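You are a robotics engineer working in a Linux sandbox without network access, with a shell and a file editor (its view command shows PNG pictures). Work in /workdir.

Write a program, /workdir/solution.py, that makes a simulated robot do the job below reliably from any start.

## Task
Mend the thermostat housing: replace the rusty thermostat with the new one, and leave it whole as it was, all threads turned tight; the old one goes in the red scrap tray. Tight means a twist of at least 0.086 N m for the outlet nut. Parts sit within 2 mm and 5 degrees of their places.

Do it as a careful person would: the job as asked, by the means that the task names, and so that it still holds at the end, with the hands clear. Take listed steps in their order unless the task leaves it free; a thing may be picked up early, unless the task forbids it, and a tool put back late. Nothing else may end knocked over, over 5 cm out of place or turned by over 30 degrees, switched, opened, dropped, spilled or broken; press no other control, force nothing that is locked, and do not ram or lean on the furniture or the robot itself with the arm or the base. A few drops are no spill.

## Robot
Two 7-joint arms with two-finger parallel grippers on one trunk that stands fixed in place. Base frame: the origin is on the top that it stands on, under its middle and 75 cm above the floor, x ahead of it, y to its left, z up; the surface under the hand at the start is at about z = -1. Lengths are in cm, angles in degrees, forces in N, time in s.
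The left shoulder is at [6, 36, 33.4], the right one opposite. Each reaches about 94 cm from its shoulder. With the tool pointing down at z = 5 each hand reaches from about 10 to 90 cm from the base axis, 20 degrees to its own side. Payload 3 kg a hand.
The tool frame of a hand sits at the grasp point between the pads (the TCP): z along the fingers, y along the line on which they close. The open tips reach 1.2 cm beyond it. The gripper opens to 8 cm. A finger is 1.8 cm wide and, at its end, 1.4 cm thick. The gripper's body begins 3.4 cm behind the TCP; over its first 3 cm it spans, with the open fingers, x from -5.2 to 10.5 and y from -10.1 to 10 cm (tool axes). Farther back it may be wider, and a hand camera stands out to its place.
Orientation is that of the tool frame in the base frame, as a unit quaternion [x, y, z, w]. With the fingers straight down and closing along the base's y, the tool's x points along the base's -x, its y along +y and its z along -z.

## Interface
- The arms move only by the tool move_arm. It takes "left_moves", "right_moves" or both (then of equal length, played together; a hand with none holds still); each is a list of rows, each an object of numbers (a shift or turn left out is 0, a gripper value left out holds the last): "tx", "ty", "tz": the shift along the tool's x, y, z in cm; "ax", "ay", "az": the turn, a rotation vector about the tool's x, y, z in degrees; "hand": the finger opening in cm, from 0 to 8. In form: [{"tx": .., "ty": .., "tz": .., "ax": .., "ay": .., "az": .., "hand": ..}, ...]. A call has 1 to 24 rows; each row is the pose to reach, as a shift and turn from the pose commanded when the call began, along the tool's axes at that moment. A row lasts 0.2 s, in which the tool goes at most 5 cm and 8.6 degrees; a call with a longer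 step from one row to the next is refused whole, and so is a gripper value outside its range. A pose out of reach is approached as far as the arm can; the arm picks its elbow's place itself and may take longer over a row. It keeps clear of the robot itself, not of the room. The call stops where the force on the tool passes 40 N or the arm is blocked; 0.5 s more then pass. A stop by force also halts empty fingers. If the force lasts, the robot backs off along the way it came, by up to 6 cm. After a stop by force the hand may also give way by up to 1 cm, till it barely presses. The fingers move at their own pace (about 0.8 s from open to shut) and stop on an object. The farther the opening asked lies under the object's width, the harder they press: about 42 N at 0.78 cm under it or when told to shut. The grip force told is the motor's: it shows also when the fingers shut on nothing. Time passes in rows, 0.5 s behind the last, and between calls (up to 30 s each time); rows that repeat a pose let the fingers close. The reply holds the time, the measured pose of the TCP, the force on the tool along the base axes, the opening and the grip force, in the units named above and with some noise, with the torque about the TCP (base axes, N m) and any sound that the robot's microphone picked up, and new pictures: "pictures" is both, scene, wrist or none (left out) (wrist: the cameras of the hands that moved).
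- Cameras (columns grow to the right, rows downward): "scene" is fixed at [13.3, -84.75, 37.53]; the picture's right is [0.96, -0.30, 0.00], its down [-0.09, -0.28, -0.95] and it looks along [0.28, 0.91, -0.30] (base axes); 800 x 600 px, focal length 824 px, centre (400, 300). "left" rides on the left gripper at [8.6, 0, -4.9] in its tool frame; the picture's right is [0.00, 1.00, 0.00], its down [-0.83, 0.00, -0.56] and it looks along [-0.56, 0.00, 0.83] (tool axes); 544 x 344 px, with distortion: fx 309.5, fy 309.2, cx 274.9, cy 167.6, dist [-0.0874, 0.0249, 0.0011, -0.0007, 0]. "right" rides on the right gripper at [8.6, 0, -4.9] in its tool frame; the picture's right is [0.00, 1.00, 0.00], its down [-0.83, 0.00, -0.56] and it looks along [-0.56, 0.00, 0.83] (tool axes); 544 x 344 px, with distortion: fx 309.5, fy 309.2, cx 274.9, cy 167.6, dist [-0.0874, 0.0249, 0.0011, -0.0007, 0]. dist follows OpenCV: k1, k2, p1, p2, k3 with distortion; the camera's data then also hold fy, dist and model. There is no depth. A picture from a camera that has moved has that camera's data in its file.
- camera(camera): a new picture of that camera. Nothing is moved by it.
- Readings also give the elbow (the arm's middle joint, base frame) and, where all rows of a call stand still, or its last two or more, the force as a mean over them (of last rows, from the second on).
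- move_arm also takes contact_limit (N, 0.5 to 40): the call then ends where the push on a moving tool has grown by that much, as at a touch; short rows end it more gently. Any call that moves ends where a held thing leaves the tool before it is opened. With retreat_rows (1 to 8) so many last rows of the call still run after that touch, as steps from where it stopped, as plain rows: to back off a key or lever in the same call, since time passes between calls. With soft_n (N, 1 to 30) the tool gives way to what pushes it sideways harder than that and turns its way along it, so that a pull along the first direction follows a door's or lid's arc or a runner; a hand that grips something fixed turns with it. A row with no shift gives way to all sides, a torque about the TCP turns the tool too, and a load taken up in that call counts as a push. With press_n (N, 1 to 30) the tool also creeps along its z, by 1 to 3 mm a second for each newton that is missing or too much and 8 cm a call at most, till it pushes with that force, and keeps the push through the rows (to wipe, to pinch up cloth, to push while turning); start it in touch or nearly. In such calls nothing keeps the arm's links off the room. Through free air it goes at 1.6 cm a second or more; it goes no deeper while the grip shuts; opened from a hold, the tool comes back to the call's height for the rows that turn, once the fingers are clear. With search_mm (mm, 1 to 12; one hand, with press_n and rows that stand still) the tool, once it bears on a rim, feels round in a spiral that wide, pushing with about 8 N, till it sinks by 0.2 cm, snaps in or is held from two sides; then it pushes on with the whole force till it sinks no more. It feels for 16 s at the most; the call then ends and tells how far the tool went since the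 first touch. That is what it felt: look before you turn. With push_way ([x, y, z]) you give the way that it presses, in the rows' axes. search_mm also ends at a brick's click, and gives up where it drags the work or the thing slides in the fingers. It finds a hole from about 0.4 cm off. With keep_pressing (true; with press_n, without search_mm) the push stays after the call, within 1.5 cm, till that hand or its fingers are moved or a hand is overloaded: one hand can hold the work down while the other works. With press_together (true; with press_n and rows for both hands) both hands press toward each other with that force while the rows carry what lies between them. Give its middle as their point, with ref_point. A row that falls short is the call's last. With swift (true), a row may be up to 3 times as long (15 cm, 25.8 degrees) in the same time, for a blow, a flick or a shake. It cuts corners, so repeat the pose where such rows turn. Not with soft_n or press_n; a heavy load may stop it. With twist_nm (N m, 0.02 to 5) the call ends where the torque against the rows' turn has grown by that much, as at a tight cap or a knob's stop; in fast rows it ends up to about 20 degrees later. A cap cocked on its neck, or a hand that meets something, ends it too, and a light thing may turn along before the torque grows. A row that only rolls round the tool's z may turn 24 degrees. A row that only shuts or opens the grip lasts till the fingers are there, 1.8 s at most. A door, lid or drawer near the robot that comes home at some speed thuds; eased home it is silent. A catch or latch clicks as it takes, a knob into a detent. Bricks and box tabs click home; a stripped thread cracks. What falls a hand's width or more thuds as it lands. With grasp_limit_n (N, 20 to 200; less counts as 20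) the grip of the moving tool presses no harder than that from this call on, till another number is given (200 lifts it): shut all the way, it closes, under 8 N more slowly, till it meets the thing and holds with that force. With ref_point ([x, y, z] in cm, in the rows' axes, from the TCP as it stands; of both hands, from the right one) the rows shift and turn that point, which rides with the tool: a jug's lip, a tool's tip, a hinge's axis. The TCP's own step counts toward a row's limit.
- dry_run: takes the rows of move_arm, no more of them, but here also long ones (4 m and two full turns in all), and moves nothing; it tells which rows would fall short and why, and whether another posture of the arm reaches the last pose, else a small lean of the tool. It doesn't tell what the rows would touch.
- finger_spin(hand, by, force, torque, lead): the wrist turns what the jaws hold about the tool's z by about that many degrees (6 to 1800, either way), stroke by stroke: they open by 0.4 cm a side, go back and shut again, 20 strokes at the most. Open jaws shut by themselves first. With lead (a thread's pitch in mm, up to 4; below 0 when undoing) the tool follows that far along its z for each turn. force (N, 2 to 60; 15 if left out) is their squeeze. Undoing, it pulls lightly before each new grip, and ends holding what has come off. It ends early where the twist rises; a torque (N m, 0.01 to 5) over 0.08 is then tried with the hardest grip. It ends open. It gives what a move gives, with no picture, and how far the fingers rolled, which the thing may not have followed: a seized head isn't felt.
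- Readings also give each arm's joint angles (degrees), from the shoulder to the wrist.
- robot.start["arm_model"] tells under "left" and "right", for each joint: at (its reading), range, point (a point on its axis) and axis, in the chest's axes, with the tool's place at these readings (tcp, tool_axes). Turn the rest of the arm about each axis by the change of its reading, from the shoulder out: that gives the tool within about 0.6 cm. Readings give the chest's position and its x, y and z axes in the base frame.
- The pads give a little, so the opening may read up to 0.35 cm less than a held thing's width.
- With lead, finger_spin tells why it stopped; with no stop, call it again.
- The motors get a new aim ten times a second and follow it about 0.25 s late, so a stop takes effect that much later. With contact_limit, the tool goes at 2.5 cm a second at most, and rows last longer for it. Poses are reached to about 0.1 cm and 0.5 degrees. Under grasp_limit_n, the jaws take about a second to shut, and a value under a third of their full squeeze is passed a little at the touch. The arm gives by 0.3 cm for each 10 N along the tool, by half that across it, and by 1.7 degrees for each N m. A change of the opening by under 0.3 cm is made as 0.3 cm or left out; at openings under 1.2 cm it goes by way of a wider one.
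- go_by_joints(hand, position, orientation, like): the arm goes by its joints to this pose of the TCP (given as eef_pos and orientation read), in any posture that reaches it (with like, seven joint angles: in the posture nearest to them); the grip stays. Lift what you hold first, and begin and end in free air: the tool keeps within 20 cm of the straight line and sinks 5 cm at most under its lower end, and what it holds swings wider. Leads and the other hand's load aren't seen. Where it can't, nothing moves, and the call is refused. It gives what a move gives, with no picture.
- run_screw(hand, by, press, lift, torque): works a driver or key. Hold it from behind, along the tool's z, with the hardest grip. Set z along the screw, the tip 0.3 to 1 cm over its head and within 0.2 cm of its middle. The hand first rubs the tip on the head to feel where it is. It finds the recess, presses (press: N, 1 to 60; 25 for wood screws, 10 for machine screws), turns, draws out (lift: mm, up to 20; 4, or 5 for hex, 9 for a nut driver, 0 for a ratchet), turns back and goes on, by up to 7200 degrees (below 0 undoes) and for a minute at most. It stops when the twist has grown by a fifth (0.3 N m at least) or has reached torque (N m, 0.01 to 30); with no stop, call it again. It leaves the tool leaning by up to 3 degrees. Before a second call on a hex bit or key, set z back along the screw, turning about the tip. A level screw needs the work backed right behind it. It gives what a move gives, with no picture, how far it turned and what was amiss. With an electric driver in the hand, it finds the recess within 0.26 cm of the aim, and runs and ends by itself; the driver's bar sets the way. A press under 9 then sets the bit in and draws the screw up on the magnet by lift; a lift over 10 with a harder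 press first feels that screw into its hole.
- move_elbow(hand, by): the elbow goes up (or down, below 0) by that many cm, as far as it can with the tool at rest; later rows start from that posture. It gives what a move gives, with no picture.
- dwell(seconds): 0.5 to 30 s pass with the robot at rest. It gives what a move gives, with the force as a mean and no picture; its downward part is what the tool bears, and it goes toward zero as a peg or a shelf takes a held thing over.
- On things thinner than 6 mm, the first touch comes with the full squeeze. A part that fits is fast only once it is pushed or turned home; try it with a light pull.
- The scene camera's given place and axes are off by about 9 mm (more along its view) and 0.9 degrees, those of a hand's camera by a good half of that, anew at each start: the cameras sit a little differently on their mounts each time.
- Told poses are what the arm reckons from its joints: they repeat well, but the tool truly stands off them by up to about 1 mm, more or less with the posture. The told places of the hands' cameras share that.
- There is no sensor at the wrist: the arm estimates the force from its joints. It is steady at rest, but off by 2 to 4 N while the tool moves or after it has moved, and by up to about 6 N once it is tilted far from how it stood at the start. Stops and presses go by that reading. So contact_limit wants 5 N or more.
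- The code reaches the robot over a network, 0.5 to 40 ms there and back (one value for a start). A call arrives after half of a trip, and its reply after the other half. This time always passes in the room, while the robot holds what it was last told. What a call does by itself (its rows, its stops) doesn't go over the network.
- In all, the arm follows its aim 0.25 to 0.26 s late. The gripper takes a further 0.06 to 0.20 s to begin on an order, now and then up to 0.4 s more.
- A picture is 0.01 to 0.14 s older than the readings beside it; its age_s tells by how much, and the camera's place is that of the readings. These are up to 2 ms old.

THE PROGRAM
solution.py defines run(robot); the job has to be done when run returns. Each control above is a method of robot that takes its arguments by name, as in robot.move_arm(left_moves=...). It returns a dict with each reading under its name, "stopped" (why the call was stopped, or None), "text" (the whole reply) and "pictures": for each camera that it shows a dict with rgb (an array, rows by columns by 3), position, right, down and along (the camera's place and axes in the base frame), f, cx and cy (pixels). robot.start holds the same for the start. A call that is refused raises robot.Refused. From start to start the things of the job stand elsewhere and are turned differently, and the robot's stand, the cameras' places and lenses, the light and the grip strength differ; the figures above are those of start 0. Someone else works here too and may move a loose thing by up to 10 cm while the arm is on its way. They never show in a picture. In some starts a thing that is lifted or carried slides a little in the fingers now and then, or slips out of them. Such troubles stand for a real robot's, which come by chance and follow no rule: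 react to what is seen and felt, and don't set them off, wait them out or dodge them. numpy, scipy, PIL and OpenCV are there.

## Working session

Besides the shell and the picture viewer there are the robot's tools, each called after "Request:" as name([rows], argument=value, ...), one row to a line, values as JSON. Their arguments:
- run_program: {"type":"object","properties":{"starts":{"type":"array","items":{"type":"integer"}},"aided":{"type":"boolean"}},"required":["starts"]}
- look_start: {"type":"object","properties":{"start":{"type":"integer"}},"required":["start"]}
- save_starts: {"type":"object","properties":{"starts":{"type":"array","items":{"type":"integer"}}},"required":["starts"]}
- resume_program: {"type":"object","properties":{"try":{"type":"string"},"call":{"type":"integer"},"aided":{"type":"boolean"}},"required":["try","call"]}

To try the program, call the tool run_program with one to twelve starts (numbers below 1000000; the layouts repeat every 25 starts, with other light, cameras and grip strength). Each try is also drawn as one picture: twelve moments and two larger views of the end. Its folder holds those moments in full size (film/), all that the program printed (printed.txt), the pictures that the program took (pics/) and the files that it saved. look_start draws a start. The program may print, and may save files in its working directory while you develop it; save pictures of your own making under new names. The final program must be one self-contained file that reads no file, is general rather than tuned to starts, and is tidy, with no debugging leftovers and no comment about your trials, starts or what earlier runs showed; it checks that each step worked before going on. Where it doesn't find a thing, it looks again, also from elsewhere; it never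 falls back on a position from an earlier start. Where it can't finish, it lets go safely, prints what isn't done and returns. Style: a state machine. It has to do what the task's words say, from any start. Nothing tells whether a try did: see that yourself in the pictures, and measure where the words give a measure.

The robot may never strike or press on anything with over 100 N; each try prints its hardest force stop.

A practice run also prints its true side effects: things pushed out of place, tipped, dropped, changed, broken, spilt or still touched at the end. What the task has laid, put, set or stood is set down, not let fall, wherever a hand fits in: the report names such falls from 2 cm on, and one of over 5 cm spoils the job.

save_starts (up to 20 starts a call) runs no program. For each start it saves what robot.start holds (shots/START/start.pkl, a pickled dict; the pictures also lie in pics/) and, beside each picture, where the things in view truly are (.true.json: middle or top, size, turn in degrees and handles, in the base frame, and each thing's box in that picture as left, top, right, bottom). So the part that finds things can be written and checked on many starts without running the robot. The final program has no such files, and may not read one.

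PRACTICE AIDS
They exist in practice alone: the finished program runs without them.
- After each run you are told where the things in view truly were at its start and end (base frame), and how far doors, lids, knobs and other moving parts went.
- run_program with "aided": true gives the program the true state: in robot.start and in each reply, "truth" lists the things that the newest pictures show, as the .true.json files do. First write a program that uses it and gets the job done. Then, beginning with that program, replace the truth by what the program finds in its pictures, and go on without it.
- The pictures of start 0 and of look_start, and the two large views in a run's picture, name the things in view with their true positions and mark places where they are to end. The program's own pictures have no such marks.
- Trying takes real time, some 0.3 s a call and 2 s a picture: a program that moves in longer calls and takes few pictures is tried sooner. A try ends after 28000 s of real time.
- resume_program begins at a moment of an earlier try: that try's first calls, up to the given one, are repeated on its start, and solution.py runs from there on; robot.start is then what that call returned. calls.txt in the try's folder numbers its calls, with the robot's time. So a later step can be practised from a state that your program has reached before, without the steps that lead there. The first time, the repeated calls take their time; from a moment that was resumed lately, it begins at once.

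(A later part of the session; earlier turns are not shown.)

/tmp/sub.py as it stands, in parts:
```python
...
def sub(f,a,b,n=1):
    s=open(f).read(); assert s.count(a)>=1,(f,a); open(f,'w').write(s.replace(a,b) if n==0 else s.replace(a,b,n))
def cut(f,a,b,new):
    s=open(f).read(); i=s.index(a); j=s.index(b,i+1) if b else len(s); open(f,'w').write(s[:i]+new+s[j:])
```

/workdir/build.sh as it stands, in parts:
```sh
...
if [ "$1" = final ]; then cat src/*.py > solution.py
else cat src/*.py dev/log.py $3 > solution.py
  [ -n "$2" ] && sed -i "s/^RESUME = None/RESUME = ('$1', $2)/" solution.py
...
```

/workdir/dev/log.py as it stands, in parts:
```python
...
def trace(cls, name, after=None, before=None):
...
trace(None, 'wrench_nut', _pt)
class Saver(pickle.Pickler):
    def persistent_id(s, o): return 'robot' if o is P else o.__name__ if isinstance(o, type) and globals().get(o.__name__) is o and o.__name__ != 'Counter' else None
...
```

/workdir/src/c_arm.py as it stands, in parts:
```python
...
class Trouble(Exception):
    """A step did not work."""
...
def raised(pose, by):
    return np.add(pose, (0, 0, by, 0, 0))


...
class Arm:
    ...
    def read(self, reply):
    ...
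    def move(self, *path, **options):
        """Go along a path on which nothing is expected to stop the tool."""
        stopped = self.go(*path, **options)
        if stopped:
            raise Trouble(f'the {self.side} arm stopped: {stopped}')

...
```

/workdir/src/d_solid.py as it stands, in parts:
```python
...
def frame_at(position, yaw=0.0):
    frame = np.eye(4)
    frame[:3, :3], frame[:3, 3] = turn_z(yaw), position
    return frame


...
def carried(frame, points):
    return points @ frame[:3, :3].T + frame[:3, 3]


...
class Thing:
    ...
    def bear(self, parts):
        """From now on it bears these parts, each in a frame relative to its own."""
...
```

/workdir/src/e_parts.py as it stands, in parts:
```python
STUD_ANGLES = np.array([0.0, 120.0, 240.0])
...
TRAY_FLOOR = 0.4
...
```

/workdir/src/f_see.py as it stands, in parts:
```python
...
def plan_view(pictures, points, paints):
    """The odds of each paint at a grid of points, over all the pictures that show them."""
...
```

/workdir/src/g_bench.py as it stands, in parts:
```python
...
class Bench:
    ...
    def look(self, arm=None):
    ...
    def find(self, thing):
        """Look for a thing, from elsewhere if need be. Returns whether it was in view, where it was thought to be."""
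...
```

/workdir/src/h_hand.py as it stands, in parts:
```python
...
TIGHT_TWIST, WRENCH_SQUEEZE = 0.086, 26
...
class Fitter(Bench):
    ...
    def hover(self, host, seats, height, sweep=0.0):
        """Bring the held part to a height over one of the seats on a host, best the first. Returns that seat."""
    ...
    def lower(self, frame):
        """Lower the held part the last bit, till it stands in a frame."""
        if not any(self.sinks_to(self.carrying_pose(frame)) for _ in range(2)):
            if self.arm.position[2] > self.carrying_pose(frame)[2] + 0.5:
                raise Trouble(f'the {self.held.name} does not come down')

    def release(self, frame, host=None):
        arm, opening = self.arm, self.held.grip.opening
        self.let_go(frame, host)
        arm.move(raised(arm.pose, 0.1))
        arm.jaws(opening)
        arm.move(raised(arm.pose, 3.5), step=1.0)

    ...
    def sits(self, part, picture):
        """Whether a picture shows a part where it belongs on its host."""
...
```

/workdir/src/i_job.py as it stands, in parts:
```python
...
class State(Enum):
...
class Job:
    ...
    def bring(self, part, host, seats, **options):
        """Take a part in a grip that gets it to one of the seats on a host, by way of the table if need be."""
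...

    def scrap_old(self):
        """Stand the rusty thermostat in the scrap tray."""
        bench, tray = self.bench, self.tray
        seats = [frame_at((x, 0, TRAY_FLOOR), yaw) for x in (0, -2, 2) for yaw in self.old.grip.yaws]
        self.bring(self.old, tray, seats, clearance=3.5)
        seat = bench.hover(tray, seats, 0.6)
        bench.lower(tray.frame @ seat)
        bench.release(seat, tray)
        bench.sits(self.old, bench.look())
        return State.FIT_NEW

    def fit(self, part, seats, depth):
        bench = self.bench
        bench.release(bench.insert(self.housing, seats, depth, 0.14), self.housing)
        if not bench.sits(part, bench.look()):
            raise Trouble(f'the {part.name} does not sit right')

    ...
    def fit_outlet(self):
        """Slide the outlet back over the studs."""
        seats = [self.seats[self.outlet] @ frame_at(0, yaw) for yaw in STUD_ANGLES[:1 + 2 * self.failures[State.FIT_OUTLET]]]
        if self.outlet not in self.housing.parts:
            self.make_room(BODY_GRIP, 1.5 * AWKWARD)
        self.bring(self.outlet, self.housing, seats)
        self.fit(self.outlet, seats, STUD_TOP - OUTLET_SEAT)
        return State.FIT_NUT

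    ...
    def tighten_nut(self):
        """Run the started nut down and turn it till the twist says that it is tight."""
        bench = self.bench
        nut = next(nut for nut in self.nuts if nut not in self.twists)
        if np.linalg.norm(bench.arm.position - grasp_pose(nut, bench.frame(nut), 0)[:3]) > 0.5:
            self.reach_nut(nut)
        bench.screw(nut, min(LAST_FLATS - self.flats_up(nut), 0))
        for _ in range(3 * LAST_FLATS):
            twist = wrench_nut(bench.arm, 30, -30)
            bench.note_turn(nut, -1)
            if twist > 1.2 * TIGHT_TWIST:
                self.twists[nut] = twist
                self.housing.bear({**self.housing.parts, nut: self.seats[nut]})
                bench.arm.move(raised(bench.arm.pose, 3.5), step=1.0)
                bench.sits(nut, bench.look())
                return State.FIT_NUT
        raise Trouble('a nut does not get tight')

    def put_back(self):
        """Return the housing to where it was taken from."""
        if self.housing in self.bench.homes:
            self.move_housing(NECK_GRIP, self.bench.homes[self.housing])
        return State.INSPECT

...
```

Request:
run_program(starts=[101,103,106,114,119,120,126,128,131,139,144,145], aided=true)

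```text
start 101: the program ran to its end; ended at 166 s after 143 calls; force stops 0; side effects: none; picture: runs/033_start101/film.png
truly, at the start (base frame, cm): thermostat housing middle [20.0, -12.0, 3.2], turned -72.0 degrees; new thermostat middle [33.2, -25.9, 1.1], turned 172.0 degrees; water outlet middle [21.6, -11.0, 7.3], turned -72.0 degrees; outlet nut middle [25.2, -9.8, 6.8], turned -72.0 degrees; outlet nut middle [16.7, -8.1, 6.8], turned -72.0 degrees; outlet nut middle [19.5, -16.3, 6.8], turned -72.0 degrees; scrap top [15.0, 21.2, -0.5], turned -80.0 degrees; leaflet middle [50.0, -8.7, 12.3], turned -75.0 degrees
truly, at the end (base frame, cm): thermostat housing middle [20.0, -12.0, 3.2], turned -72.0 degrees; new thermostat middle [32.9, -0.1, 1.1], turned 38.0 degrees; water outlet middle [21.6, -11.0, 7.3], turned -72.0 degrees; outlet nut middle [25.2, -9.8, 6.8], turned -72.0 degrees; outlet nut middle [16.7, -8.1, 6.8], turned -72.0 degrees; outlet nut middle [19.5, -16.3, 6.8], turned -72.0 degrees; scrap top [15.0, 21.2, -0.5], turned -80.0 degrees; leaflet middle [50.0, -8.7, 12.3], turned -75.0 degrees; red scrap tray middle [15.0, 21.2, 0.6], turned -80.0 degrees

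start 103: the program ran to its end; ended at 162 s after 144 calls; force stops 0; side effects: none; picture: runs/033_start103/film.png
truly, at the start (base frame, cm): thermostat housing middle [11.6, 15.7, 3.9], turned -48.0 degrees; new thermostat middle [16.4, -3.9, 1.8], turned -3.0 degrees; water outlet middle [12.7, 17.3, 7.9], turned -48.0 degrees; outlet nut middle [15.5, 19.8, 7.5], turned -48.0 degrees; outlet nut middle [12.8, 11.6, 7.5], turned -48.0 degrees; leaflet middle [51.0, 16.9, 13.0], turned -84.0 degrees; red scrap tray middle [25.7, 36.3, 1.2], turned -96.0 degrees
truly, at the end (base frame, cm): thermostat housing middle [11.6, 15.7, 3.9], turned -48.0 degrees; new thermostat middle [29.0, 1.0, 1.8], turned -59.0 degrees; water outlet middle [12.7, 17.3, 7.9], turned -48.0 degrees; outlet nut middle [15.5, 19.8, 7.5], turned -48.0 degrees; outlet nut middle [7.1, 18.1, 7.5], turned -48.0 degrees; outlet nut middle [12.8, 11.6, 7.5], turned -48.0 degrees; scrap top [25.7, 36.3, 0.1], turned -96.0 degrees; leaflet middle [51.0, 16.9, 13.0], turned -84.0 degrees; red scrap tray middle [25.7, 36.3, 1.2], turned -96.0 degrees

start 106: the program ran to its end; ended at 147 s after 130 calls; force stops 0; side effects: none; picture: runs/033_start106/film.png
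truly, at the start (base frame, cm): thermostat housing middle [7.6, -14.6, 3.9], turned -22.0 degrees; new thermostat middle [26.5, -10.4, 1.9], turned -109.0 degrees; water outlet middle [7.9, -12.7, 8.0], turned -22.0 degrees; outlet nut middle [9.3, -9.2, 7.5], turned -22.0 degrees; outlet nut middle [2.5, -14.5, 7.5], turned -22.0 degrees; outlet nut middle [10.5, -17.8, 7.5], turned -22.0 degrees; rusty thermostat middle [7.5, -13.8, 4.1], turned -22.0 degrees; scrap top [11.4, 13.3, 0.2], turned -81.0 degrees; leaflet middle [44.8, -17.0, 13.1], turned -87.0 degrees
truly, at the end (base frame, cm): thermostat housing middle [7.6, -14.6, 3.9], turned -22.0 degrees; new thermostat middle [24.0, -4.0, 1.9], turned -110.0 degrees; water outlet middle [7.9, -12.7, 8.0], turned -22.0 degrees; outlet nut middle [9.3, -9.2, 7.5], turned -22.0 degrees; outlet nut middle [2.5, -14.5, 7.5], turned -22.0 degrees; outlet nut middle [10.5, -17.8, 7.5], turned -22.0 degrees; rusty thermostat middle [7.5, -13.8, 4.1], turned -22.0 degrees; scrap top [11.4, 13.3, 0.2], turned -81.0 degrees; red scrap tray middle [11.4, 13.3, 1.3], turned -81.0 degrees; leaflet middle [44.8, -17.0, 13.1], turned -87.0 degrees
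UNDO_NUT: no hand gets there
UNDO_NUT: no hand gets there

start 114: the program ran to its end; ended at 158 s after 142 calls; force stops 0; side effects: none; picture: runs/033_start114/film.png
truly, at the start (base frame, cm): thermostat housing middle [15.5, -17.3, 3.5], turned -125.0 degrees; new thermostat middle [32.4, -11.2, 1.4], turned 113.0 degrees; water outlet middle [17.2, -18.0, 7.6], turned -125.0 degrees; outlet nut middle [20.4, -20.2, 7.1], turned -125.0 degrees; outlet nut middle [16.6, -12.3, 7.1], turned -125.0 degrees; outlet nut middle [11.7, -19.5, 7.1], turned -125.0 degrees; rusty thermostat middle [16.2, -17.3, 3.6], turned -125.0 degrees; scrap top [23.3, 26.6, -0.2], turned -94.0 degrees; leaflet middle [52.5, 8.3, 12.6], turned -91.0 degrees
truly, at the end (base frame, cm): thermostat housing middle [15.5, -17.3, 3.5], turned -125.0 degrees; new thermostat middle [33.1, -0.9, 1.4], turned 155.0 degrees; water outlet middle [17.2, -18.0, 7.6], turned -125.0 degrees; outlet nut middle [20.4, -20.2, 7.1], turned -125.0 degrees; outlet nut middle [16.6, -12.3, 7.1], turned -125.0 degrees; outlet nut middle [11.7, -19.5, 7.1], turned -125.0 degrees; rusty thermostat middle [16.2, -17.3, 3.6], turned -125.0 degrees; scrap top [23.3, 26.6, -0.2], turned -94.0 degrees; leaflet middle [52.5, 8.3, 12.6], turned -91.0 degrees; red scrap tray middle [23.3, 26.6, 0.9], turned -94.0 degrees

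start 119: the program ran to its end; ended at 174 s after 150 calls; force stops 0; side effects: none; picture: runs/033_start119/film.png
truly, at the start (base frame, cm): thermostat housing middle [16.3, 13.6, 3.5], turned -68.0 degrees; new thermostat middle [20.6, -4.9, 1.4], turned 59.0 degrees; water outlet middle [17.8, 14.7, 7.5], turned -68.0 degrees; outlet nut middle [21.4, 16.1, 7.1], turned -68.0 degrees; outlet nut middle [12.8, 17.4, 7.1], turned -68.0 degrees; outlet nut middle [16.0, 9.3, 7.1], turned -68.0 degrees; rusty thermostat middle [16.7, 14.3, 3.6], turned -68.0 degrees; scrap top [27.3, 36.6, -0.3], turned -101.0 degrees; leaflet middle [48.7, -5.7, 12.6], turned -100.0 degrees; red scrap tray middle [27.3, 36.6, 0.8], turned -101.0 degrees
truly, at the end (base frame, cm): thermostat housing middle [16.3, 13.6, 3.5], turned -68.0 degrees; new thermostat middle [32.0, 2.0, 1.4], turned 142.0 degrees; water outlet middle [17.8, 14.7, 7.5], turned -68.0 degrees; outlet nut middle [21.4, 16.1, 7.1], turned -68.0 degrees; outlet nut middle [12.8, 17.4, 7.1], turned -68.0 degrees; outlet nut middle [16.0, 9.3, 7.1], turned -68.0 degrees; rusty thermostat middle [16.7, 14.3, 3.6], turned -68.0 degrees; scrap top [27.3, 36.6, -0.3], turned -101.0 degrees; leaflet middle [48.7, -5.7, 12.6], turned -100.0 degrees; red scrap tray middle [27.3, 36.6, 0.8], turned -101.0 degrees

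start 120: the program ran to its end; ended at 172 s after 146 calls; force stops 0; side effects: none; picture: runs/033_start120/film.png
truly, at the start (base frame, cm): thermostat housing middle [20.0, -4.9, 3.3], turned -100.0 degrees; new thermostat middle [21.8, -21.1, 1.3], turned 101.0 degrees; water outlet middle [22.0, -4.8, 7.4], turned -100.0 degrees; outlet nut middle [25.7, -5.5, 6.9], turned -100.0 degrees; outlet nut middle [19.1, 0.1, 6.9], turned -100.0 degrees; outlet nut middle [17.5, -8.4, 6.9], turned -100.0 degrees; rusty thermostat middle [20.8, -4.6, 3.5], turned -100.0 degrees; scrap top [20.6, 20.0, -0.4], turned -90.0 degrees; leaflet middle [46.0, -7.5, 12.4], turned -86.0 degrees; red scrap tray middle [20.6, 20.0, 0.7], turned -90.0 degrees
truly, at the end (base frame, cm): thermostat housing middle [20.0, -4.9, 3.3], turned -100.0 degrees; new thermostat middle [28.9, 8.0, 1.3], turned -111.0 degrees; water outlet middle [22.0, -4.8, 7.4], turned -100.0 degrees; outlet nut middle [25.7, -5.5, 6.9], turned -100.0 degrees; outlet nut middle [19.1, 0.1, 6.9], turned -100.0 degrees; outlet nut middle [17.5, -8.4, 6.9], turned -100.0 degrees; rusty thermostat middle [20.8, -4.6, 3.5], turned -100.0 degrees; scrap top [20.6, 20.0, -0.4], turned -90.0 degrees; red scrap tray middle [20.6, 20.0, 0.7], turned -90.0 degrees; leaflet middle [46.0, -7.5, 12.4], turned -86.0 degrees

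start 126: the program ran to its end; ended at 171 s after 145 calls; force stops 0; side effects: none; picture: runs/033_start126/film.png
truly, at the start (base frame, cm): thermostat housing middle [20.0, -12.0, 3.9], turned -72.0 degrees; new thermostat middle [33.2, -25.9, 1.8], turned 172.0 degrees; water outlet middle [21.6, -11.0, 8.0], turned -72.0 degrees; outlet nut middle [25.2, -9.8, 7.5], turned -72.0 degrees; outlet nut middle [16.7, -8.1, 7.5], turned -72.0 degrees; outlet nut middle [19.5, -16.3, 7.5], turned -72.0 degrees; leaflet middle [50.0, -8.7, 13.0], turned -75.0 degrees
truly, at the end (base frame, cm): thermostat housing middle [20.0, -12.0, 3.9], turned -72.0 degrees; new thermostat middle [33.0, 0.1, 1.8], turned 28.0 degrees; water outlet middle [21.6, -11.0, 8.0], turned -72.0 degrees; outlet nut middle [25.2, -9.8, 7.5], turned -72.0 degrees; outlet nut middle [16.7, -8.1, 7.5], turned -72.0 degrees; outlet nut middle [19.5, -16.3, 7.5], turned -72.0 degrees; scrap top [15.0, 21.2, 0.2], turned -80.0 degrees; leaflet middle [50.0, -8.7, 13.0], turned -75.0 degrees; red scrap tray middle [15.0, 21.2, 1.3], turned -80.0 degrees

start 128: the program ran to its end; ended at 168 s after 145 calls; force stops 0; side effects: none; picture: runs/033_start128/film.png
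truly, at the start (base frame, cm): thermostat housing middle [11.6, 15.7, 3.4], turned -48.0 degrees; new thermostat middle [16.4, -3.9, 1.3], turned -3.0 degrees; water outlet middle [12.7, 17.3, 7.4], turned -48.0 degrees; outlet nut middle [15.5, 19.8, 7.0], turned -48.0 degrees; outlet nut middle [7.1, 18.1, 7.0], turned -48.0 degrees; outlet nut middle [12.8, 11.6, 7.0], turned -48.0 degrees; rusty thermostat middle [11.8, 16.5, 3.5], turned -48.0 degrees; scrap top [25.7, 36.3, -0.4], turned -96.0 degrees; leaflet middle [51.0, 16.9, 12.5], turned -84.0 degrees; red scrap tray middle [25.7, 36.3, 0.7], turned -96.0 degrees
truly, at the end (base frame, cm): thermostat housing middle [11.6, 15.7, 3.4], turned -48.0 degrees; new thermostat middle [32.1, 2.0, 1.3], turned -38.0 degrees; water outlet middle [12.7, 17.3, 7.4], turned -48.0 degrees; outlet nut middle [15.5, 19.8, 7.0], turned -48.0 degrees; outlet nut middle [7.1, 18.1, 7.0], turned -48.0 degrees; outlet nut middle [12.8, 11.6, 7.0], turned -48.0 degrees; rusty thermostat middle [11.8, 16.5, 3.5], turned -48.0 degrees; scrap top [25.7, 36.3, -0.4], turned -96.0 degrees; leaflet middle [51.0, 16.9, 12.5], turned -84.0 degrees; red scrap tray middle [25.7, 36.3, 0.7], turned -96.0 degrees

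start 131: the program ran to its end; ended at 172 s after 154 calls; force stops 0; side effects: none; picture: runs/033_start131/film.png
truly, at the start (base frame, cm): thermostat housing middle [7.6, -14.6, 3.7], turned -22.0 degrees; new thermostat middle [26.5, -10.4, 1.6], turned -109.0 degrees; water outlet middle [7.9, -12.7, 7.8], turned -22.0 degrees; outlet nut middle [9.4, -9.2, 7.3], turned -22.0 degrees; outlet nut middle [2.5, -14.5, 7.3], turned -22.0 degrees; outlet nut middle [10.5, -17.8, 7.3], turned -22.0 degrees; rusty thermostat middle [7.5, -13.8, 3.8], turned -22.0 degrees; scrap top [11.4, 13.3, 0.0], turned -81.0 degrees; leaflet middle [44.8, -17.0, 12.8], turned -87.0 degrees
truly, at the end (base frame, cm): thermostat housing middle [7.6, -14.6, 3.7], turned -22.0 degrees; new thermostat middle [27.9, -2.0, 1.6], turned 90.0 degrees; water outlet middle [7.9, -12.7, 7.8], turned -22.0 degrees; outlet nut middle [9.4, -9.2, 7.3], turned -22.0 degrees; outlet nut middle [2.5, -14.5, 7.3], turned -22.0 degrees; outlet nut middle [10.5, -17.8, 7.3], turned -22.0 degrees; rusty thermostat middle [7.5, -13.8, 3.8], turned -22.0 degrees; scrap top [11.4, 13.3, 0.0], turned -81.0 degrees; leaflet middle [44.8, -17.0, 12.8], turned -87.0 degrees; red scrap tray middle [11.4, 13.3, 1.1], turned -81.0 degrees
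UNDO_NUT: no hand gets there

start 139: the program ran to its end; ended at 163 s after 145 calls; force stops 0; side effects: none; picture: runs/033_start139/film.png
truly, at the start (base frame, cm): thermostat housing middle [15.5, -17.3, 3.8], turned -125.0 degrees; new thermostat middle [32.4, -11.2, 1.7], turned 113.0 degrees; water outlet middle [17.3, -18.0, 7.9], turned -125.0 degrees; outlet nut middle [20.4, -20.1, 7.4], turned -125.0 degrees; outlet nut middle [16.6, -12.3, 7.4], turned -125.0 degrees; outlet nut middle [11.7, -19.5, 7.4], turned -125.0 degrees; rusty thermostat middle [16.2, -17.3, 3.9], turned -125.0 degrees; scrap top [23.3, 26.6, 0.1], turned -94.0 degrees; leaflet middle [52.5, 8.3, 12.9], turned -90.0 degrees
truly, at the end (base frame, cm): thermostat housing middle [15.5, -17.3, 3.8], turned -125.0 degrees; new thermostat middle [33.1, -1.0, 1.7], turned 155.0 degrees; water outlet middle [17.3, -18.0, 7.9], turned -125.0 degrees; outlet nut middle [20.4, -20.1, 7.4], turned -125.0 degrees; outlet nut middle [16.6, -12.3, 7.4], turned -125.0 degrees; outlet nut middle [11.7, -19.5, 7.4], turned -125.0 degrees; rusty thermostat middle [16.2, -17.3, 3.9], turned -125.0 degrees; scrap top [23.3, 26.6, 0.1], turned -94.0 degrees; leaflet middle [52.5, 8.3, 12.9], turned -90.0 degrees; red scrap tray middle [23.3, 26.6, 1.2], turned -94.0 degrees

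start 144: the program ran to its end; ended at 171 s after 144 calls; force stops 0; side effects: none; picture: runs/033_start144/film.png
truly, at the start (base frame, cm): thermostat housing middle [16.3, 13.7, 3.2], turned -68.0 degrees; new thermostat middle [20.6, -4.9, 1.2], turned 59.0 degrees; water outlet middle [17.8, 14.7, 7.3], turned -68.0 degrees; outlet nut middle [21.3, 16.1, 6.8], turned -68.0 degrees; outlet nut middle [12.8, 17.4, 6.8], turned -68.0 degrees; outlet nut middle [16.0, 9.4, 6.8], turned -68.0 degrees; rusty thermostat middle [16.7, 14.3, 3.4], turned -68.0 degrees; scrap top [27.3, 36.6, -0.5], turned -101.0 degrees; leaflet middle [48.7, -5.7, 12.3], turned -100.0 degrees; red scrap tray middle [27.3, 36.6, 0.6], turned -101.0 degrees
truly, at the end (base frame, cm): thermostat housing middle [16.3, 13.7, 3.2], turned -68.0 degrees; new thermostat middle [33.0, -1.0, 1.2], turned 143.0 degrees; water outlet middle [17.8, 14.7, 7.3], turned -68.0 degrees; outlet nut middle [21.3, 16.1, 6.8], turned -68.0 degrees; outlet nut middle [12.8, 17.4, 6.8], turned -68.0 degrees; outlet nut middle [16.0, 9.4, 6.8], turned -68.0 degrees; rusty thermostat middle [16.7, 14.3, 3.4], turned -68.0 degrees; scrap top [27.3, 36.6, -0.5], turned -101.0 degrees; leaflet middle [48.7, -5.7, 12.3], turned -100.0 degrees; red scrap tray middle [27.3, 36.6, 0.6], turned -101.0 degrees

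start 145: the program ran to its end; ended at 170 s after 146 calls; force stops 0; side effects: none; picture: runs/033_start145/film.png
truly, at the start (base frame, cm): thermostat housing middle [20.0, -4.9, 4.1], turned -100.0 degrees; new thermostat middle [21.8, -21.1, 2.0], turned 101.0 degrees; water outlet middle [22.0, -4.8, 8.1], turned -100.0 degrees; outlet nut middle [25.7, -5.5, 7.7], turned -100.0 degrees; outlet nut middle [19.1, 0.1, 7.7], turned -100.0 degrees; outlet nut middle [17.5, -8.4, 7.7], turned -100.0 degrees; leaflet middle [46.0, -7.5, 13.2], turned -86.0 degrees
truly, at the end (base frame, cm): thermostat housing middle [20.0, -4.9, 4.1], turned -100.0 degrees; new thermostat middle [28.9, 8.0, 2.0], turned -110.0 degrees; water outlet middle [22.0, -4.8, 8.1], turned -100.0 degrees; outlet nut middle [25.7, -5.5, 7.7], turned -100.0 degrees; outlet nut middle [19.1, 0.1, 7.7], turned -100.0 degrees; outlet nut middle [17.5, -8.4, 7.7], turned -100.0 degrees; red scrap tray middle [20.6, 20.0, 1.4], turned -90.0 degrees; leaflet middle [46.0, -7.5, 13.2], turned -86.0 degrees
```

```bash
cd /workdir; grep SLID runs/033_*/log.txt | sed 's/runs.033_start//; s/.log.txt//; s/check_hold new thermostat//' | cut -c1-150 | awk '{print}' | head -50
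```

```text
101:  52     68   0.84 gap 2.02 fit [0.01 0.02 4.32] [ 0.2 -0.3  1.3] hold [-0.02  0.    4.35] SLID err [ 0.04 -0.02  0.06] 0.4 tilt 0
103:  54     68   0.9 gap 2.0 fit [ 1.17 -0.03  4.36] [ 0.3 -0.4  0.5] hold [ 1.13 -0.    4.42] SLID err [-0.06 -0.01  0.11] -0.1 tilt 1
103: 103    116   0.88 gap 2.0 fit [-0.01 -0.01  4.34] [ 0.  -0.9  0.1] hold [-0.07  0.    4.38] SLID err [-0.04  0.02  0.12] 0.1 tilt 0
103: 127    139   0.9 gap 2.0 fit [-0.04 -0.03  4.29] [-0.1 -0.9  0.3] hold [-0.02 -0.    4.37] SLID err [-0.04  0.07  0.11] -0.4 tilt 0
103: 137    152   0.9 gap 2.0 fit [ 0.01 -0.02  4.39] [0.  1.2 0.5] hold [-0.04 -0.03  4.29] SLID err [0.06 0.05 0.03] 0.3 tilt 1
103: 139    157   0.89 gap 2.0 fit [-0.03 -0.01  4.31] [ 0.1 -0.9  0.2] hold [ 0.01 -0.02  4.39] SLID err [0.   0.08 0.13] -0.2 tilt 0
106:  46     63   0.89 gap 2.01 fit [ 0.1  -0.01  4.3 ] [ 0.   0.  -0.4] hold [0.01 0.   4.38] SLID err [0.07 0.03 0.11] 0.3 tilt 0
106: 125    142    0.9 gap 2.01 fit [0.05 0.01 4.24] [-0.   0.1  0.2] hold [-0.03  0.    4.33] SLID err [-0.03  0.03  0.11] -0.2 tilt 0
114:  47     54   0.86 gap 2.0 fit [ 0.08 -0.01  4.29] [-0.1 -0.1 -0.7] hold [0.   0.   4.34] SLID err [-0.11  0.02  0.09] 0.3 tilt 0
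119:  50     66   0.89 gap 1.98 fit [ 0.02 -0.01  4.24] [-0.   0.   0.1] hold [-0.04  0.    4.35] SLID err [0.06 0.03 0.08] -0.3 tilt 0
119:  54     73   0.79 gap 1.98 fit [0.04 0.   4.34] [-0.   0.7  0.4] hold [ 0.02 -0.01  4.24] SLID err [ 0.01 -0.05  0.03] 0.3 tilt 0
119:  79     96   0.92 gap 1.98 fit [0.01 0.01 4.23] [-0.  -0.3  0.4] hold [-0.01 -0.    4.34] SLID err [0.03 0.08 0.04] 0.1 tilt 0
119: 115    135   0.92 gap 1.98 fit [-0.02  0.01  4.24] [ 0.1 -0.2  0.5] hold [-0.08 -0.    4.34] SLID err [0.1  0.06 0.09] 0.0 tilt 0
119: 139    156   0.95 gap 1.98 fit [ 0.05 -0.    4.24] [-0.1 -0.2  0.2] hold [-0.02 -0.    4.36] SLID err [0.07 0.03 0.04] 0.5 tilt 0
120:  49     60   0.94 gap 2.0 fit [ 0.15 -0.01  4.25] [-0.3  0.5 -0.3] hold [ 0.04 -0.    4.33] SLID err [-0.01 -0.03  0.14] -0.3 tilt 0
120:  79     99   0.94 gap 2.0 fit [-1.07 -0.03  4.42] [-0.4  1.3  0. ] hold [-1.19 -0.    4.4 ] SLID err [-0.03 -0.08  0.09] 0.1 tilt 0
128:  77     89   0.99 gap 2.0 fit [0.13 0.   4.23] [-0.   0.9  0.3] hold [-0.01 -0.    4.3 ] SLID err [ 0.1  -0.07  0.2 ] 0.4 tilt 1
128:  85    103   0.89 gap 2.0 fit [0.02 0.04 4.23] [-0.2 -1.  -0.1] hold [0.13 0.   4.23] SLID err [-0.07  0.05  0.19] -0.4 tilt 1
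128: 132    148   0.99 gap 1.98 fit [ 0.09 -0.    4.31] [ 0.1  1.3 -0.1] hold [-0.08  0.    4.36] SLID err [-0.03 -0.01  0.14] -0.3 tilt 0
128: 138    157   0.92 gap 1.98 fit [-0.02  0.01  4.3 ] [ 0.2 -1.4 -0.2] hold [ 0.09 -0.    4.31] SLID err [-0.04 -0.02  0.17] -0.1 tilt 1
131:  83    104   0.94 gap 1.98 fit [-0.02  0.02  4.56] [ 0.1 -0.3 -0.9] hold [0.02 0.   4.33] SLID err [ 0.03 -0.05 -0.  ] 0.0 tilt 1
144:  77     95   0.94 gap 1.99 fit [0.06 0.02 4.28] [ 0.1 -0.3  0.4] hold [ 0.   -0.    4.35] SLID err [0.04 0.06 0.06] -0.2 tilt 0
144: 131    152   0.94 gap 1.99 fit [ 0.02 -0.02  4.21] [ 0.3 -0.2  0.4] hold [-0.05  0.    4.31] SLID err [ 0.   -0.02  0.  ] 0.0 tilt 1
144: 133    153   0.95 gap 1.98 fit [0.01 0.01 4.36] [ 0.1 -0.1 -0.6] hold [ 0.02 -0.02  4.21] SLID err [-0.03 -0.02  0.02] 0.2 tilt 0
```

```bash
cd /workdir && cat > /tmp/e1.py <<'EOF'
exec(open('/tmp/sub.py').read())
K,D,G,H,J,L='src/b_kin.py','src/d_solid.py','src/g_bench.py','src/h_hand.py','src/i_job.py','dev/log.py'
cut(J,"    def scrap_old(self):","    def fit(self, part",'''    def is_scrapped(self):
        """Whether the hand camera shows the rusty thermostat in the scrap tray."""
        self.bench.find(self.tray)
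        inside = np.stack(np.meshgrid(np.arange(-6.0, 7), np.arange(-4.0, 5), 2.5), -1)[:, :, 0]
        return np.sum(plan_view([self.bench.look()], carried(self.tray.frame, inside), ['rust'])[0] > 0.4) >= 5

    def scrap_old(self):
        """Stand the rusty thermostat in the scrap tray."""
        bench, tray = self.bench, self.tray
        if self.old in self.housing.parts or not self.is_scrapped():
            seats = [frame_at((x, 0, TRAY_FLOOR), yaw) for x in (0, -2, 2) for yaw in self.old.grip.yaws]
            self.bring(self.old, tray, seats, clearance=3.5)
            seat = bench.hover(tray, seats, 0.6)
            bench.lower(tray.frame @ seat)
            bench.release(seat, tray)
            if not self.is_scrapped():
                raise Trouble('the rusty thermostat is not in the scrap tray')
        return State.FIT_NEW

''')
sub(J,"        seats = [self.seats[self.outlet] @ frame_at(0, yaw) for yaw in STUD_ANGLES[:1 + 2 * self.failures[State.FIT_OUTLET]]]\n","        seats = [self.seats[self.outlet]]\n")
cut(J,"            if twist > 1.2 * TIGHT_TWIST:","    def put_back(",'''            if twist > 1.2 * TIGHT_TWIST:
                break
        else:
            raise Trouble('a nut does not get tight')
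        self.housing.bear({**self.housing.parts, nut: self.seats[nut]})
        bench.arm.move(raised(bench.arm.pose, 3.5), step=1.0)
        if not bench.sits(nut, bench.look()):
            raise Trouble('a nut does not bear on the outlet')
        self.twists[nut] = twist
        return State.FIT_NUT

''')
sub(L,"class Saver(","trace(None, 'plan_view', lambda r, p, pts, paints: (int((r[0] > .4).sum()), r[0].max()) if paints == ['rust'] else None)\nclass Saver(")
EOF
python /tmp/e1.py && ./build.sh
```

```text
1651 solution.py
```

Request:
run_program(starts=[205,206,209,210,211,213,215,216,217,222,237,204], aided=true)

```text
start 205: the program ran to its end; ended at 1147 s after 847 calls; force stops 0; side effects: none; picture: runs/034_start205/film.png
truly, at the start (base frame, cm): thermostat housing middle [18.1, 12.6, 3.4], turned -154.0 degrees; new thermostat middle [10.3, -10.1, 1.3], turned -71.0 degrees; water outlet middle [19.3, 11.1, 7.5], turned -154.0 degrees; outlet nut middle [20.9, 7.7, 7.0], turned -154.0 degrees; outlet nut middle [21.6, 16.4, 7.0], turned -154.0 degrees; outlet nut middle [13.8, 12.6, 7.0], turned -154.0 degrees; rusty thermostat middle [18.8, 12.2, 3.5], turned -154.0 degrees; scrap top [29.1, 39.6, -0.3], turned -105.0 degrees; leaflet middle [44.5, -4.2, 12.5], turned -107.0 degrees; red scrap tray middle [29.1, 39.6, 0.8], turned -105.0 degrees
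truly, at the end (base frame, cm): thermostat housing middle [22.3, 13.2, 3.4], turned -152.0 degrees; new thermostat middle [20.9, -12.1, 1.3], turned -69.0 degrees; water outlet middle [45.4, 28.8, 2.3], turned -92.0 degrees; outlet nut middle [27.9, 0.0, -0.2], turned -27.0 degrees; outlet nut middle [24.7, -8.1, -0.2], turned 92.0 degrees; outlet nut middle [22.9, -3.1, -0.2], turned -145.0 degrees; rusty thermostat middle [28.7, 37.4, 1.7], turned -35.0 degrees; scrap top [29.1, 39.6, -0.3], turned -105.0 degrees; leaflet middle [44.5, -4.2, 12.5], turned -107.0 degrees
FIT_NEW: no grip gets the new thermostat to the housing
FIT_NEW: no grip gets the new thermostat to the housing
FIT_NEW: no grip gets the new thermostat to the housing
FIT_NEW: no grip gets the new thermostat to the housing
FIT_NEW: no grip gets the new thermostat to the housing
FIT_NEW: no grip gets the new thermostat to the housing
FIT_NEW: no grip gets the new thermostat to the housing
Not done: fit new, fit outlet, fit nut, tighten nut, put back, inspect

start 206: the program ran to its end; ended at 1408 s after 880 calls; force stops 0; side effects: none; picture: runs/034_start206/film.png
truly, at the start (base frame, cm): thermostat housing middle [7.6, -14.6, 4.0], turned -22.0 degrees; new thermostat middle [26.5, -10.4, 2.0], turned -109.0 degrees; water outlet middle [7.9, -12.7, 8.1], turned -22.0 degrees; outlet nut middle [9.3, -9.2, 7.6], turned -22.0 degrees; outlet nut middle [2.5, -14.5, 7.6], turned -22.0 degrees; outlet nut middle [10.5, -17.8, 7.6], turned -22.0 degrees; leaflet middle [44.8, -17.0, 13.1], turned -87.0 degrees
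truly, at the end (base frame, cm): thermostat housing middle [7.6, -14.5, 4.0], turned -22.0 degrees; water outlet middle [8.2, -14.7, 8.1], turned -142.0 degrees; outlet nut middle [9.3, -9.1, 7.6], turned 156.0 degrees; outlet nut middle [2.5, -14.4, 7.6], turned -84.0 degrees; outlet nut middle [10.5, -17.7, 7.6], turned -25.0 degrees; rusty thermostat middle [11.6, 15.5, 2.4], turned 8.0 degrees; scrap top [11.4, 13.3, 0.3], turned -81.0 degrees; leaflet middle [44.8, -17.0, 13.1], turned -87.0 degrees; red scrap tray middle [11.4, 13.3, 1.4], turned -81.0 degrees
FIT_OUTLET: the right arm stopped: stopped in row 4 (right hand): the held thing left the tool; the commanded pose is now the measured one
RECOVER: the outlet has slipped out of the fingers
Done. Twists of the nuts: 0.18 N m, 0.19 N m, 0.20 N m

start 209: the program ran to its end; ended at 657 s after 491 calls; force stops 0; side effects: none; picture: runs/034_start209/film.png
truly, at the start (base frame, cm): thermostat housing middle [21.9, -11.5, 3.8], turned -99.0 degrees; water outlet middle [23.8, -11.3, 7.8], turned -99.0 degrees; outlet nut middle [27.6, -11.9, 7.4], turned -99.0 degrees; outlet nut middle [20.8, -6.5, 7.4], turned -99.0 degrees; outlet nut middle [19.5, -15.1, 7.4], turned -99.0 degrees; scrap top [24.8, 16.0, 0.0], turned -99.0 degrees; leaflet middle [48.5, -13.6, 12.9], turned -91.0 degrees; red scrap tray middle [24.8, 16.0, 1.1], turned -99.0 degrees
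truly, at the end (base frame, cm): thermostat housing middle [22.1, -11.5, 3.8], turned -97.0 degrees; water outlet middle [32.3, -26.1, 2.6], turned -97.0 degrees; outlet nut middle [32.1, 2.0, 0.2], turned -151.0 degrees; outlet nut middle [33.0, 8.0, 0.2], turned 90.0 degrees; outlet nut middle [27.1, 4.0, 0.2], turned 30.0 degrees; rusty thermostat middle [24.4, 14.1, 2.1], turned -89.0 degrees; scrap top [24.8, 16.0, 0.0], turned -99.0 degrees; leaflet middle [48.5, -13.6, 12.9], turned -91.0 degrees; red scrap tray middle [24.8, 16.0, 1.1], turned -99.0 degrees
FIT_NEW: no hand gets there
FIT_NEW: no hand gets there
FIT_NEW: no hand gets there
FIT_NEW: no hand gets there
FIT_NEW: no hand gets there
FIT_NEW: no hand gets there
FIT_NEW: no hand gets there
Not done: fit new, fit outlet, fit nut, tighten nut, put back, inspect

start 210: the program did not end by itself; ended at 46 s after 33 calls; force stops 0; side effects: none; picture: runs/034_start210/film.png
truly, at the start (base frame, cm): thermostat housing middle [10.4, 17.0, 3.4], turned -31.0 degrees; new thermostat middle [15.1, -2.2, 1.3], turned -39.0 degrees; water outlet middle [10.9, 18.8, 7.5], turned -31.0 degrees; outlet nut middle [12.9, 22.1, 7.0], turned -31.0 degrees; outlet nut middle [5.3, 17.8, 7.0], turned -31.0 degrees; outlet nut middle [12.8, 13.4, 7.0], turned -31.0 degrees; rusty thermostat middle [10.3, 17.8, 3.5], turned -31.0 degrees; scrap top [22.1, 38.9, -0.3], turned -92.0 degrees; leaflet middle [49.5, 12.5, 12.5], turned -83.0 degrees; red scrap tray middle [22.1, 38.9, 0.8], turned -92.0 degrees
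truly, at the end (base frame, cm): thermostat housing middle [10.4, 17.0, 3.4], turned -31.0 degrees; new thermostat middle [15.1, -2.2, 1.3], turned -39.0 degrees; water outlet middle [10.9, 18.8, 7.5], turned -31.0 degrees; outlet nut middle [12.9, 22.1, 7.0], turned -31.0 degrees; outlet nut middle [5.3, 17.8, 7.0], turned -31.0 degrees; outlet nut middle [12.8, 13.4, 7.0], turned -31.0 degrees; scrap top [22.1, 38.9, -0.3], turned -92.0 degrees; red scrap tray middle [22.1, 38.9, 0.8], turned -92.0 degrees; leaflet middle [49.5, 12.5, 12.5], turned -83.0 degrees

start 211: the program ran to its end; ended at 600 s after 303 calls; force stops 7, the hardest at 61 N; side effects: none; picture: runs/034_start211/film.png
truly, at the start (base frame, cm): thermostat housing middle [22.2, -18.7, 3.2], turned -42.0 degrees; new thermostat middle [7.0, -11.3, 1.2], turned -28.0 degrees; water outlet middle [23.1, -17.0, 7.3], turned -42.0 degrees; outlet nut middle [25.6, -14.2, 6.8], turned -42.0 degrees; outlet nut middle [17.4, -16.9, 6.8], turned -42.0 degrees; outlet nut middle [23.9, -22.7, 6.8], turned -42.0 degrees; scrap top [21.3, 19.6, -0.5], turned -93.0 degrees; leaflet middle [45.1, -4.1, 12.3], turned -90.0 degrees
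truly, at the end (base frame, cm): thermostat housing middle [21.8, -18.4, 3.2], turned -39.0 degrees; new thermostat middle [7.0, -11.3, 1.2], turned -28.0 degrees; water outlet middle [22.5, -16.7, 7.3], turned -39.0 degrees; outlet nut middle [21.0, -4.0, -0.4], turned 28.0 degrees; scrap top [21.3, 19.6, -0.5], turned -93.0 degrees; leaflet middle [45.1, -4.1, 12.3], turned -90.0 degrees; red scrap tray middle [21.3, 19.6, 0.6], turned -93.0 degrees
UNDO_NUT: the left arm stopped: stopped in row 16 (left hand): the held thing left the tool; the commanded pose is now the measured one
RECOVER: the nut has slipped out of the fingers
UNDO_NUT: something stands where the nut was to go
REMOVE_OUTLET: the left arm stopped: stopped in row 7 (left hand): the held thing left the tool; the commanded pose is now the measured one
RECOVER: the outlet has slipped out of the fingers
SCRAP_OLD: the left arm stopped: stopped in row 2 (left hand): the force on the tool passed its limit at 40 N (the readings are from after the stop); the commanded pose is now the measured one
SCRAP_OLD: the left arm stopped: stopped in row 2 (left hand): the force on the tool passed its limit at 57 N (the readings are from after the stop); the commanded pose is now the measured one
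SCRAP_OLD: the left arm stopped: stopped in row 2 (left hand): the force on the tool passed its limit at 40 N (the readings are from after the stop); the commanded pose is now the measured one
SCRAP_OLD: the left arm stopped: stopped in row 1 (left hand): the force on the tool passed its limit at 42 N (the readings are from after the stop); the commanded pose is now the measured one
SCRAP_OLD: the left arm stopped: stopped in row 2 (left hand): the force on the tool passed its limit at 61 N (the readings are from after the stop); the commanded pose is now the measured one
SCRAP_OLD: the left arm stopped: stopped in row 2 (left hand): the force on the tool passed its limit at 40 N (the readings are from after the stop); the commanded pose is now the measured one
SCRAP_OLD: the left arm stopped: stopped in row 1 (left hand): the force on the tool passed its limit at 43 N (the readings are from after the stop); the commanded pose is now the measured one
Not done: scrap old, fit new, fit outlet, fit nut, tighten nut, put back, inspect

start 213: the program ran to its end; ended at 1448 s after 889 calls; force stops 0; side effects: none; picture: runs/034_start213/film.png
truly, at the start (base frame, cm): thermostat housing middle [10.7, -17.3, 3.9], turned -137.0 degrees; new thermostat middle [29.4, -15.9, 1.8], turned -121.0 degrees; water outlet middle [12.3, -18.4, 7.9], turned -137.0 degrees; outlet nut middle [14.9, -21.2, 7.4], turned -137.0 degrees; outlet nut middle [13.0, -12.7, 7.4], turned -137.0 degrees; outlet nut middle [6.6, -18.6, 7.4], turned -137.0 degrees; scrap top [19.6, 12.3, 0.1], turned -89.0 degrees; leaflet middle [49.3, -2.8, 13.0], turned -90.0 degrees
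truly, at the end (base frame, cm): thermostat housing middle [10.8, -17.3, 3.9], turned -138.0 degrees; water outlet middle [12.3, -18.4, 7.9], turned -138.0 degrees; outlet nut middle [14.9, -21.2, 7.5], turned -23.0 degrees; outlet nut middle [13.0, -12.8, 7.5], turned -80.0 degrees; outlet nut middle [6.6, -18.6, 7.5], turned -20.0 degrees; rusty thermostat middle [19.5, 12.1, 2.2], turned 143.0 degrees; scrap top [19.6, 12.3, 0.1], turned -89.0 degrees; leaflet middle [49.3, -2.8, 13.0], turned -90.0 degrees; red scrap tray middle [19.6, 12.3, 1.2], turned -89.0 degrees
Done. Twists of the nuts: 0.12 N m, 0.12 N m, 0.16 N m

start 215: the program ran to its end; ended at 1214 s after 859 calls; force stops 0; side effects: none; picture: runs/034_start215/film.png
truly, at the start (base frame, cm): thermostat housing middle [9.4, -20.1, 3.9], turned -67.0 degrees; water outlet middle [10.9, -18.9, 7.9], turned -67.0 degrees; outlet nut middle [14.4, -17.5, 7.4], turned -67.0 degrees; outlet nut middle [5.8, -16.4, 7.4], turned -67.0 degrees; outlet nut middle [9.2, -24.4, 7.4], turned -67.0 degrees; rusty thermostat middle [9.8, -19.4, 4.0], turned -67.0 degrees; scrap top [21.1, 7.2, 0.1], turned -102.0 degrees; leaflet middle [44.0, -22.3, 13.0], turned -95.0 degrees; red scrap tray middle [21.1, 7.2, 1.2], turned -102.0 degrees
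truly, at the end (base frame, cm): thermostat housing middle [22.8, -15.9, 3.9], turned -40.0 degrees; new thermostat middle [23.0, 20.0, 1.8], turned -145.0 degrees; water outlet middle [38.7, 17.9, 2.7], turned -40.0 degrees; outlet nut middle [31.0, 1.0, 0.3], turned -154.0 degrees; outlet nut middle [7.9, -18.1, 0.3], turned -33.0 degrees; outlet nut middle [33.0, 6.0, 0.3], turned 148.0 degrees; rusty thermostat middle [21.1, 5.3, 2.2], turned -52.0 degrees; scrap top [21.1, 7.2, 0.1], turned -102.0 degrees; red scrap tray middle [21.1, 7.2, 1.2], turned -102.0 degrees; leaflet middle [44.0, -22.3, 13.0], turned -95.0 degrees
FIT_NEW: no grip gets the new thermostat to the housing
FIT_NEW: no grip gets the new thermostat to the housing
FIT_NEW: no grip gets the new thermostat to the housing
FIT_NEW: no grip gets the new thermostat to the housing
FIT_NEW: no grip gets the new thermostat to the housing
FIT_NEW: no grip gets the new thermostat to the housing
FIT_NEW: no grip gets the new thermostat to the housing
Not done: fit new, fit outlet, fit nut, tighten nut, put back, inspect

start 216: the program ran to its end; ended at 1451 s after 906 calls; force stops 1, the hardest at 40 N; side effects: none; picture: runs/034_start216/film.png
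truly, at the start (base frame, cm): thermostat housing middle [18.0, -11.3, 3.7], turned -146.0 degrees; new thermostat middle [18.9, -29.1, 1.6], turned 17.0 degrees; water outlet middle [19.4, -12.6, 7.7], turned -146.0 degrees; outlet nut middle [20.9, -7.1, 7.2], turned -146.0 degrees; outlet nut middle [13.7, -11.9, 7.2], turned -146.0 degrees; scrap top [20.5, 8.0, -0.1], turned -93.0 degrees; leaflet middle [47.3, -20.4, 12.8], turned -91.0 degrees
truly, at the end (base frame, cm): thermostat housing middle [17.9, -11.2, 3.7], turned -145.0 degrees; water outlet middle [19.3, -12.5, 7.7], turned -146.0 degrees; outlet nut middle [21.5, -15.6, 7.3], turned -87.0 degrees; outlet nut middle [20.8, -7.0, 7.3], turned -31.0 degrees; outlet nut middle [13.7, -11.9, 7.2], turned 87.0 degrees; rusty thermostat middle [20.4, 7.8, 2.0], turned -18.0 degrees; scrap top [20.5, 8.0, -0.1], turned -93.0 degrees; red scrap tray middle [20.5, 8.0, 1.0], turned -93.0 degrees; leaflet middle [47.3, -20.4, 12.8], turned -91.0 degrees
UNDO_NUT: the nut cannot be turned: stopped in row 13 (left hand): the force on the tool passed its limit at 40 N (the readings are from after the stop); the commanded pose is now the measured one
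FIT_NEW: the left arm stopped: fell short
Done. Twists of the nuts: 0.13 N m, 0.20 N m, 0.12 N m

start 217: the program ran to its end; ended at 1404 s after 895 calls; force stops 1, the hardest at 79 N; side effects: none; picture: runs/034_start217/film.png
truly, at the start (base frame, cm): thermostat housing middle [15.4, 11.0, 3.9], turned -120.0 degrees; new thermostat middle [11.5, -20.8, 1.9], turned -92.0 degrees; water outlet middle [17.2, 10.5, 8.0], turned -120.0 degrees; outlet nut middle [20.5, 8.6, 7.5], turned -120.0 degrees; outlet nut middle [16.1, 16.1, 7.5], turned -120.0 degrees; outlet nut middle [11.8, 8.6, 7.5], turned -120.0 degrees; rusty thermostat middle [16.1, 11.1, 4.1], turned -120.0 degrees; leaflet middle [44.2, -12.4, 13.0], turned -106.0 degrees; red scrap tray middle [25.6, 29.3, 1.3], turned -103.0 degrees
truly, at the end (base frame, cm): thermostat housing middle [15.4, 11.1, 3.9], turned -120.0 degrees; new thermostat middle [16.1, 11.2, 4.1], turned -1.0 degrees; water outlet middle [17.2, 10.5, 8.0], turned -120.0 degrees; outlet nut middle [20.5, 8.6, 7.5], turned 175.0 degrees; outlet nut middle [16.2, 16.2, 7.5], turned -62.0 degrees; outlet nut middle [11.8, 8.7, 7.5], turned -7.0 degrees; rusty thermostat middle [25.0, 27.3, 2.3], turned -113.0 degrees; scrap top [25.6, 29.3, 0.2], turned -103.0 degrees; leaflet middle [44.2, -12.4, 13.0], turned -106.0 degrees
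TIGHTEN_NUT: the right arm stopped: stopped in row 2 (right hand): the force on the tool passed its limit at 79 N (the readings are from after the stop); the commanded pose is now the measured one
Done. Twists of the nuts: 0.22 N m, 0.18 N m, 0.18 N m

start 222: the program ran to its end; ended at 1479 s after 928 calls; force stops 0; side effects: none; picture: runs/034_start222/film.png
truly, at the start (base frame, cm): thermostat housing middle [19.7, -18.5, 4.0], turned -153.0 degrees; new thermostat middle [22.0, -38.8, 2.0], turned -160.0 degrees; water outlet middle [20.9, -20.0, 8.1], turned -153.0 degrees; outlet nut middle [23.1, -14.7, 7.6], turned -153.0 degrees; outlet nut middle [15.4, -18.6, 7.6], turned -153.0 degrees; scrap top [15.1, 9.8, 0.3], turned -78.0 degrees; leaflet middle [42.9, -1.2, 13.1], turned -81.0 degrees
truly, at the end (base frame, cm): thermostat housing middle [19.6, -18.5, 4.0], turned -153.0 degrees; water outlet middle [20.9, -19.9, 8.1], turned -152.0 degrees; outlet nut middle [22.6, -23.3, 7.6], turned -37.0 degrees; outlet nut middle [23.0, -14.6, 7.6], turned -154.0 degrees; outlet nut middle [15.3, -18.6, 7.6], turned -40.0 degrees; rusty thermostat middle [14.7, 11.8, 2.4], turned -148.0 degrees; scrap top [15.1, 9.8, 0.3], turned -78.0 degrees; leaflet middle [42.9, -1.2, 13.1], turned -81.0 degrees; red scrap tray middle [15.1, 9.8, 1.4], turned -78.0 degrees
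Done. Twists of the nuts: 0.15 N m, 0.11 N m, 0.14 N m

start 237: the program ran to its end; ended at 1432 s after 868 calls; force stops 0; side effects: none; picture: runs/034_start237/film.png
truly, at the start (base frame, cm): thermostat housing middle [8.2, 16.5, 3.3], turned -68.0 degrees; new thermostat middle [11.5, -7.4, 1.3], turned 20.0 degrees; water outlet middle [9.8, 17.6, 7.4], turned -68.0 degrees; outlet nut middle [13.3, 19.0, 6.9], turned -68.0 degrees; outlet nut middle [4.7, 20.2, 6.9], turned -68.0 degrees; outlet nut middle [8.0, 12.2, 6.9], turned -68.0 degrees; scrap top [24.6, 41.8, -0.4], turned -98.0 degrees; leaflet middle [49.6, 22.5, 12.4], turned -104.0 degrees; red scrap tray middle [24.6, 41.8, 0.7], turned -98.0 degrees
truly, at the end (base frame, cm): thermostat housing middle [8.4, 16.5, 3.3], turned -68.0 degrees; new thermostat middle [8.9, 17.3, 3.5], turned -178.0 degrees; water outlet middle [9.9, 17.6, 7.4], turned -68.0 degrees; outlet nut middle [13.4, 19.1, 6.9], turned 50.0 degrees; outlet nut middle [4.9, 20.2, 6.9], turned 78.0 degrees; outlet nut middle [8.1, 12.2, 6.9], turned -12.0 degrees; rusty thermostat middle [24.2, 39.8, 1.7], turned -28.0 degrees; scrap top [24.6, 41.8, -0.4], turned -98.0 degrees; leaflet middle [49.6, 22.5, 12.4], turned -104.0 degrees
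Done. Twists of the nuts: 0.21 N m, 0.21 N m, 0.23 N m

start 204: the program did not end by itself; ended at 44 s after 33 calls; force stops 0; side effects: none; picture: runs/034_start204/film.png
truly, at the start (base frame, cm): thermostat housing middle [21.7, -21.9, 3.8], turned -59.0 degrees; new thermostat middle [27.1, -37.0, 1.8], turned 109.0 degrees; water outlet middle [23.1, -20.6, 7.9], turned -59.0 degrees; outlet nut middle [26.3, -18.6, 7.4], turned -59.0 degrees; outlet nut middle [17.7, -18.8, 7.4], turned -59.0 degrees; outlet nut middle [22.1, -26.2, 7.4], turned -59.0 degrees; scrap top [17.6, 10.2, 0.1], turned -77.0 degrees; leaflet middle [43.4, -2.7, 12.9], turned -66.0 degrees
truly, at the end (base frame, cm): thermostat housing middle [21.7, -21.9, 3.8], turned -59.0 degrees; new thermostat middle [27.1, -37.0, 1.8], turned 109.0 degrees; water outlet middle [23.1, -20.6, 7.9], turned -59.0 degrees; outlet nut middle [26.3, -18.6, 7.4], turned -59.0 degrees; outlet nut middle [17.7, -18.8, 7.4], turned -59.0 degrees; outlet nut middle [22.1, -26.2, 7.4], turned -59.0 degrees; scrap top [17.6, 10.2, 0.1], turned -77.0 degrees; leaflet middle [43.4, -2.7, 12.9], turned -66.0 degrees; red scrap tray middle [17.6, 10.2, 1.2], turned -77.0 degrees
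```

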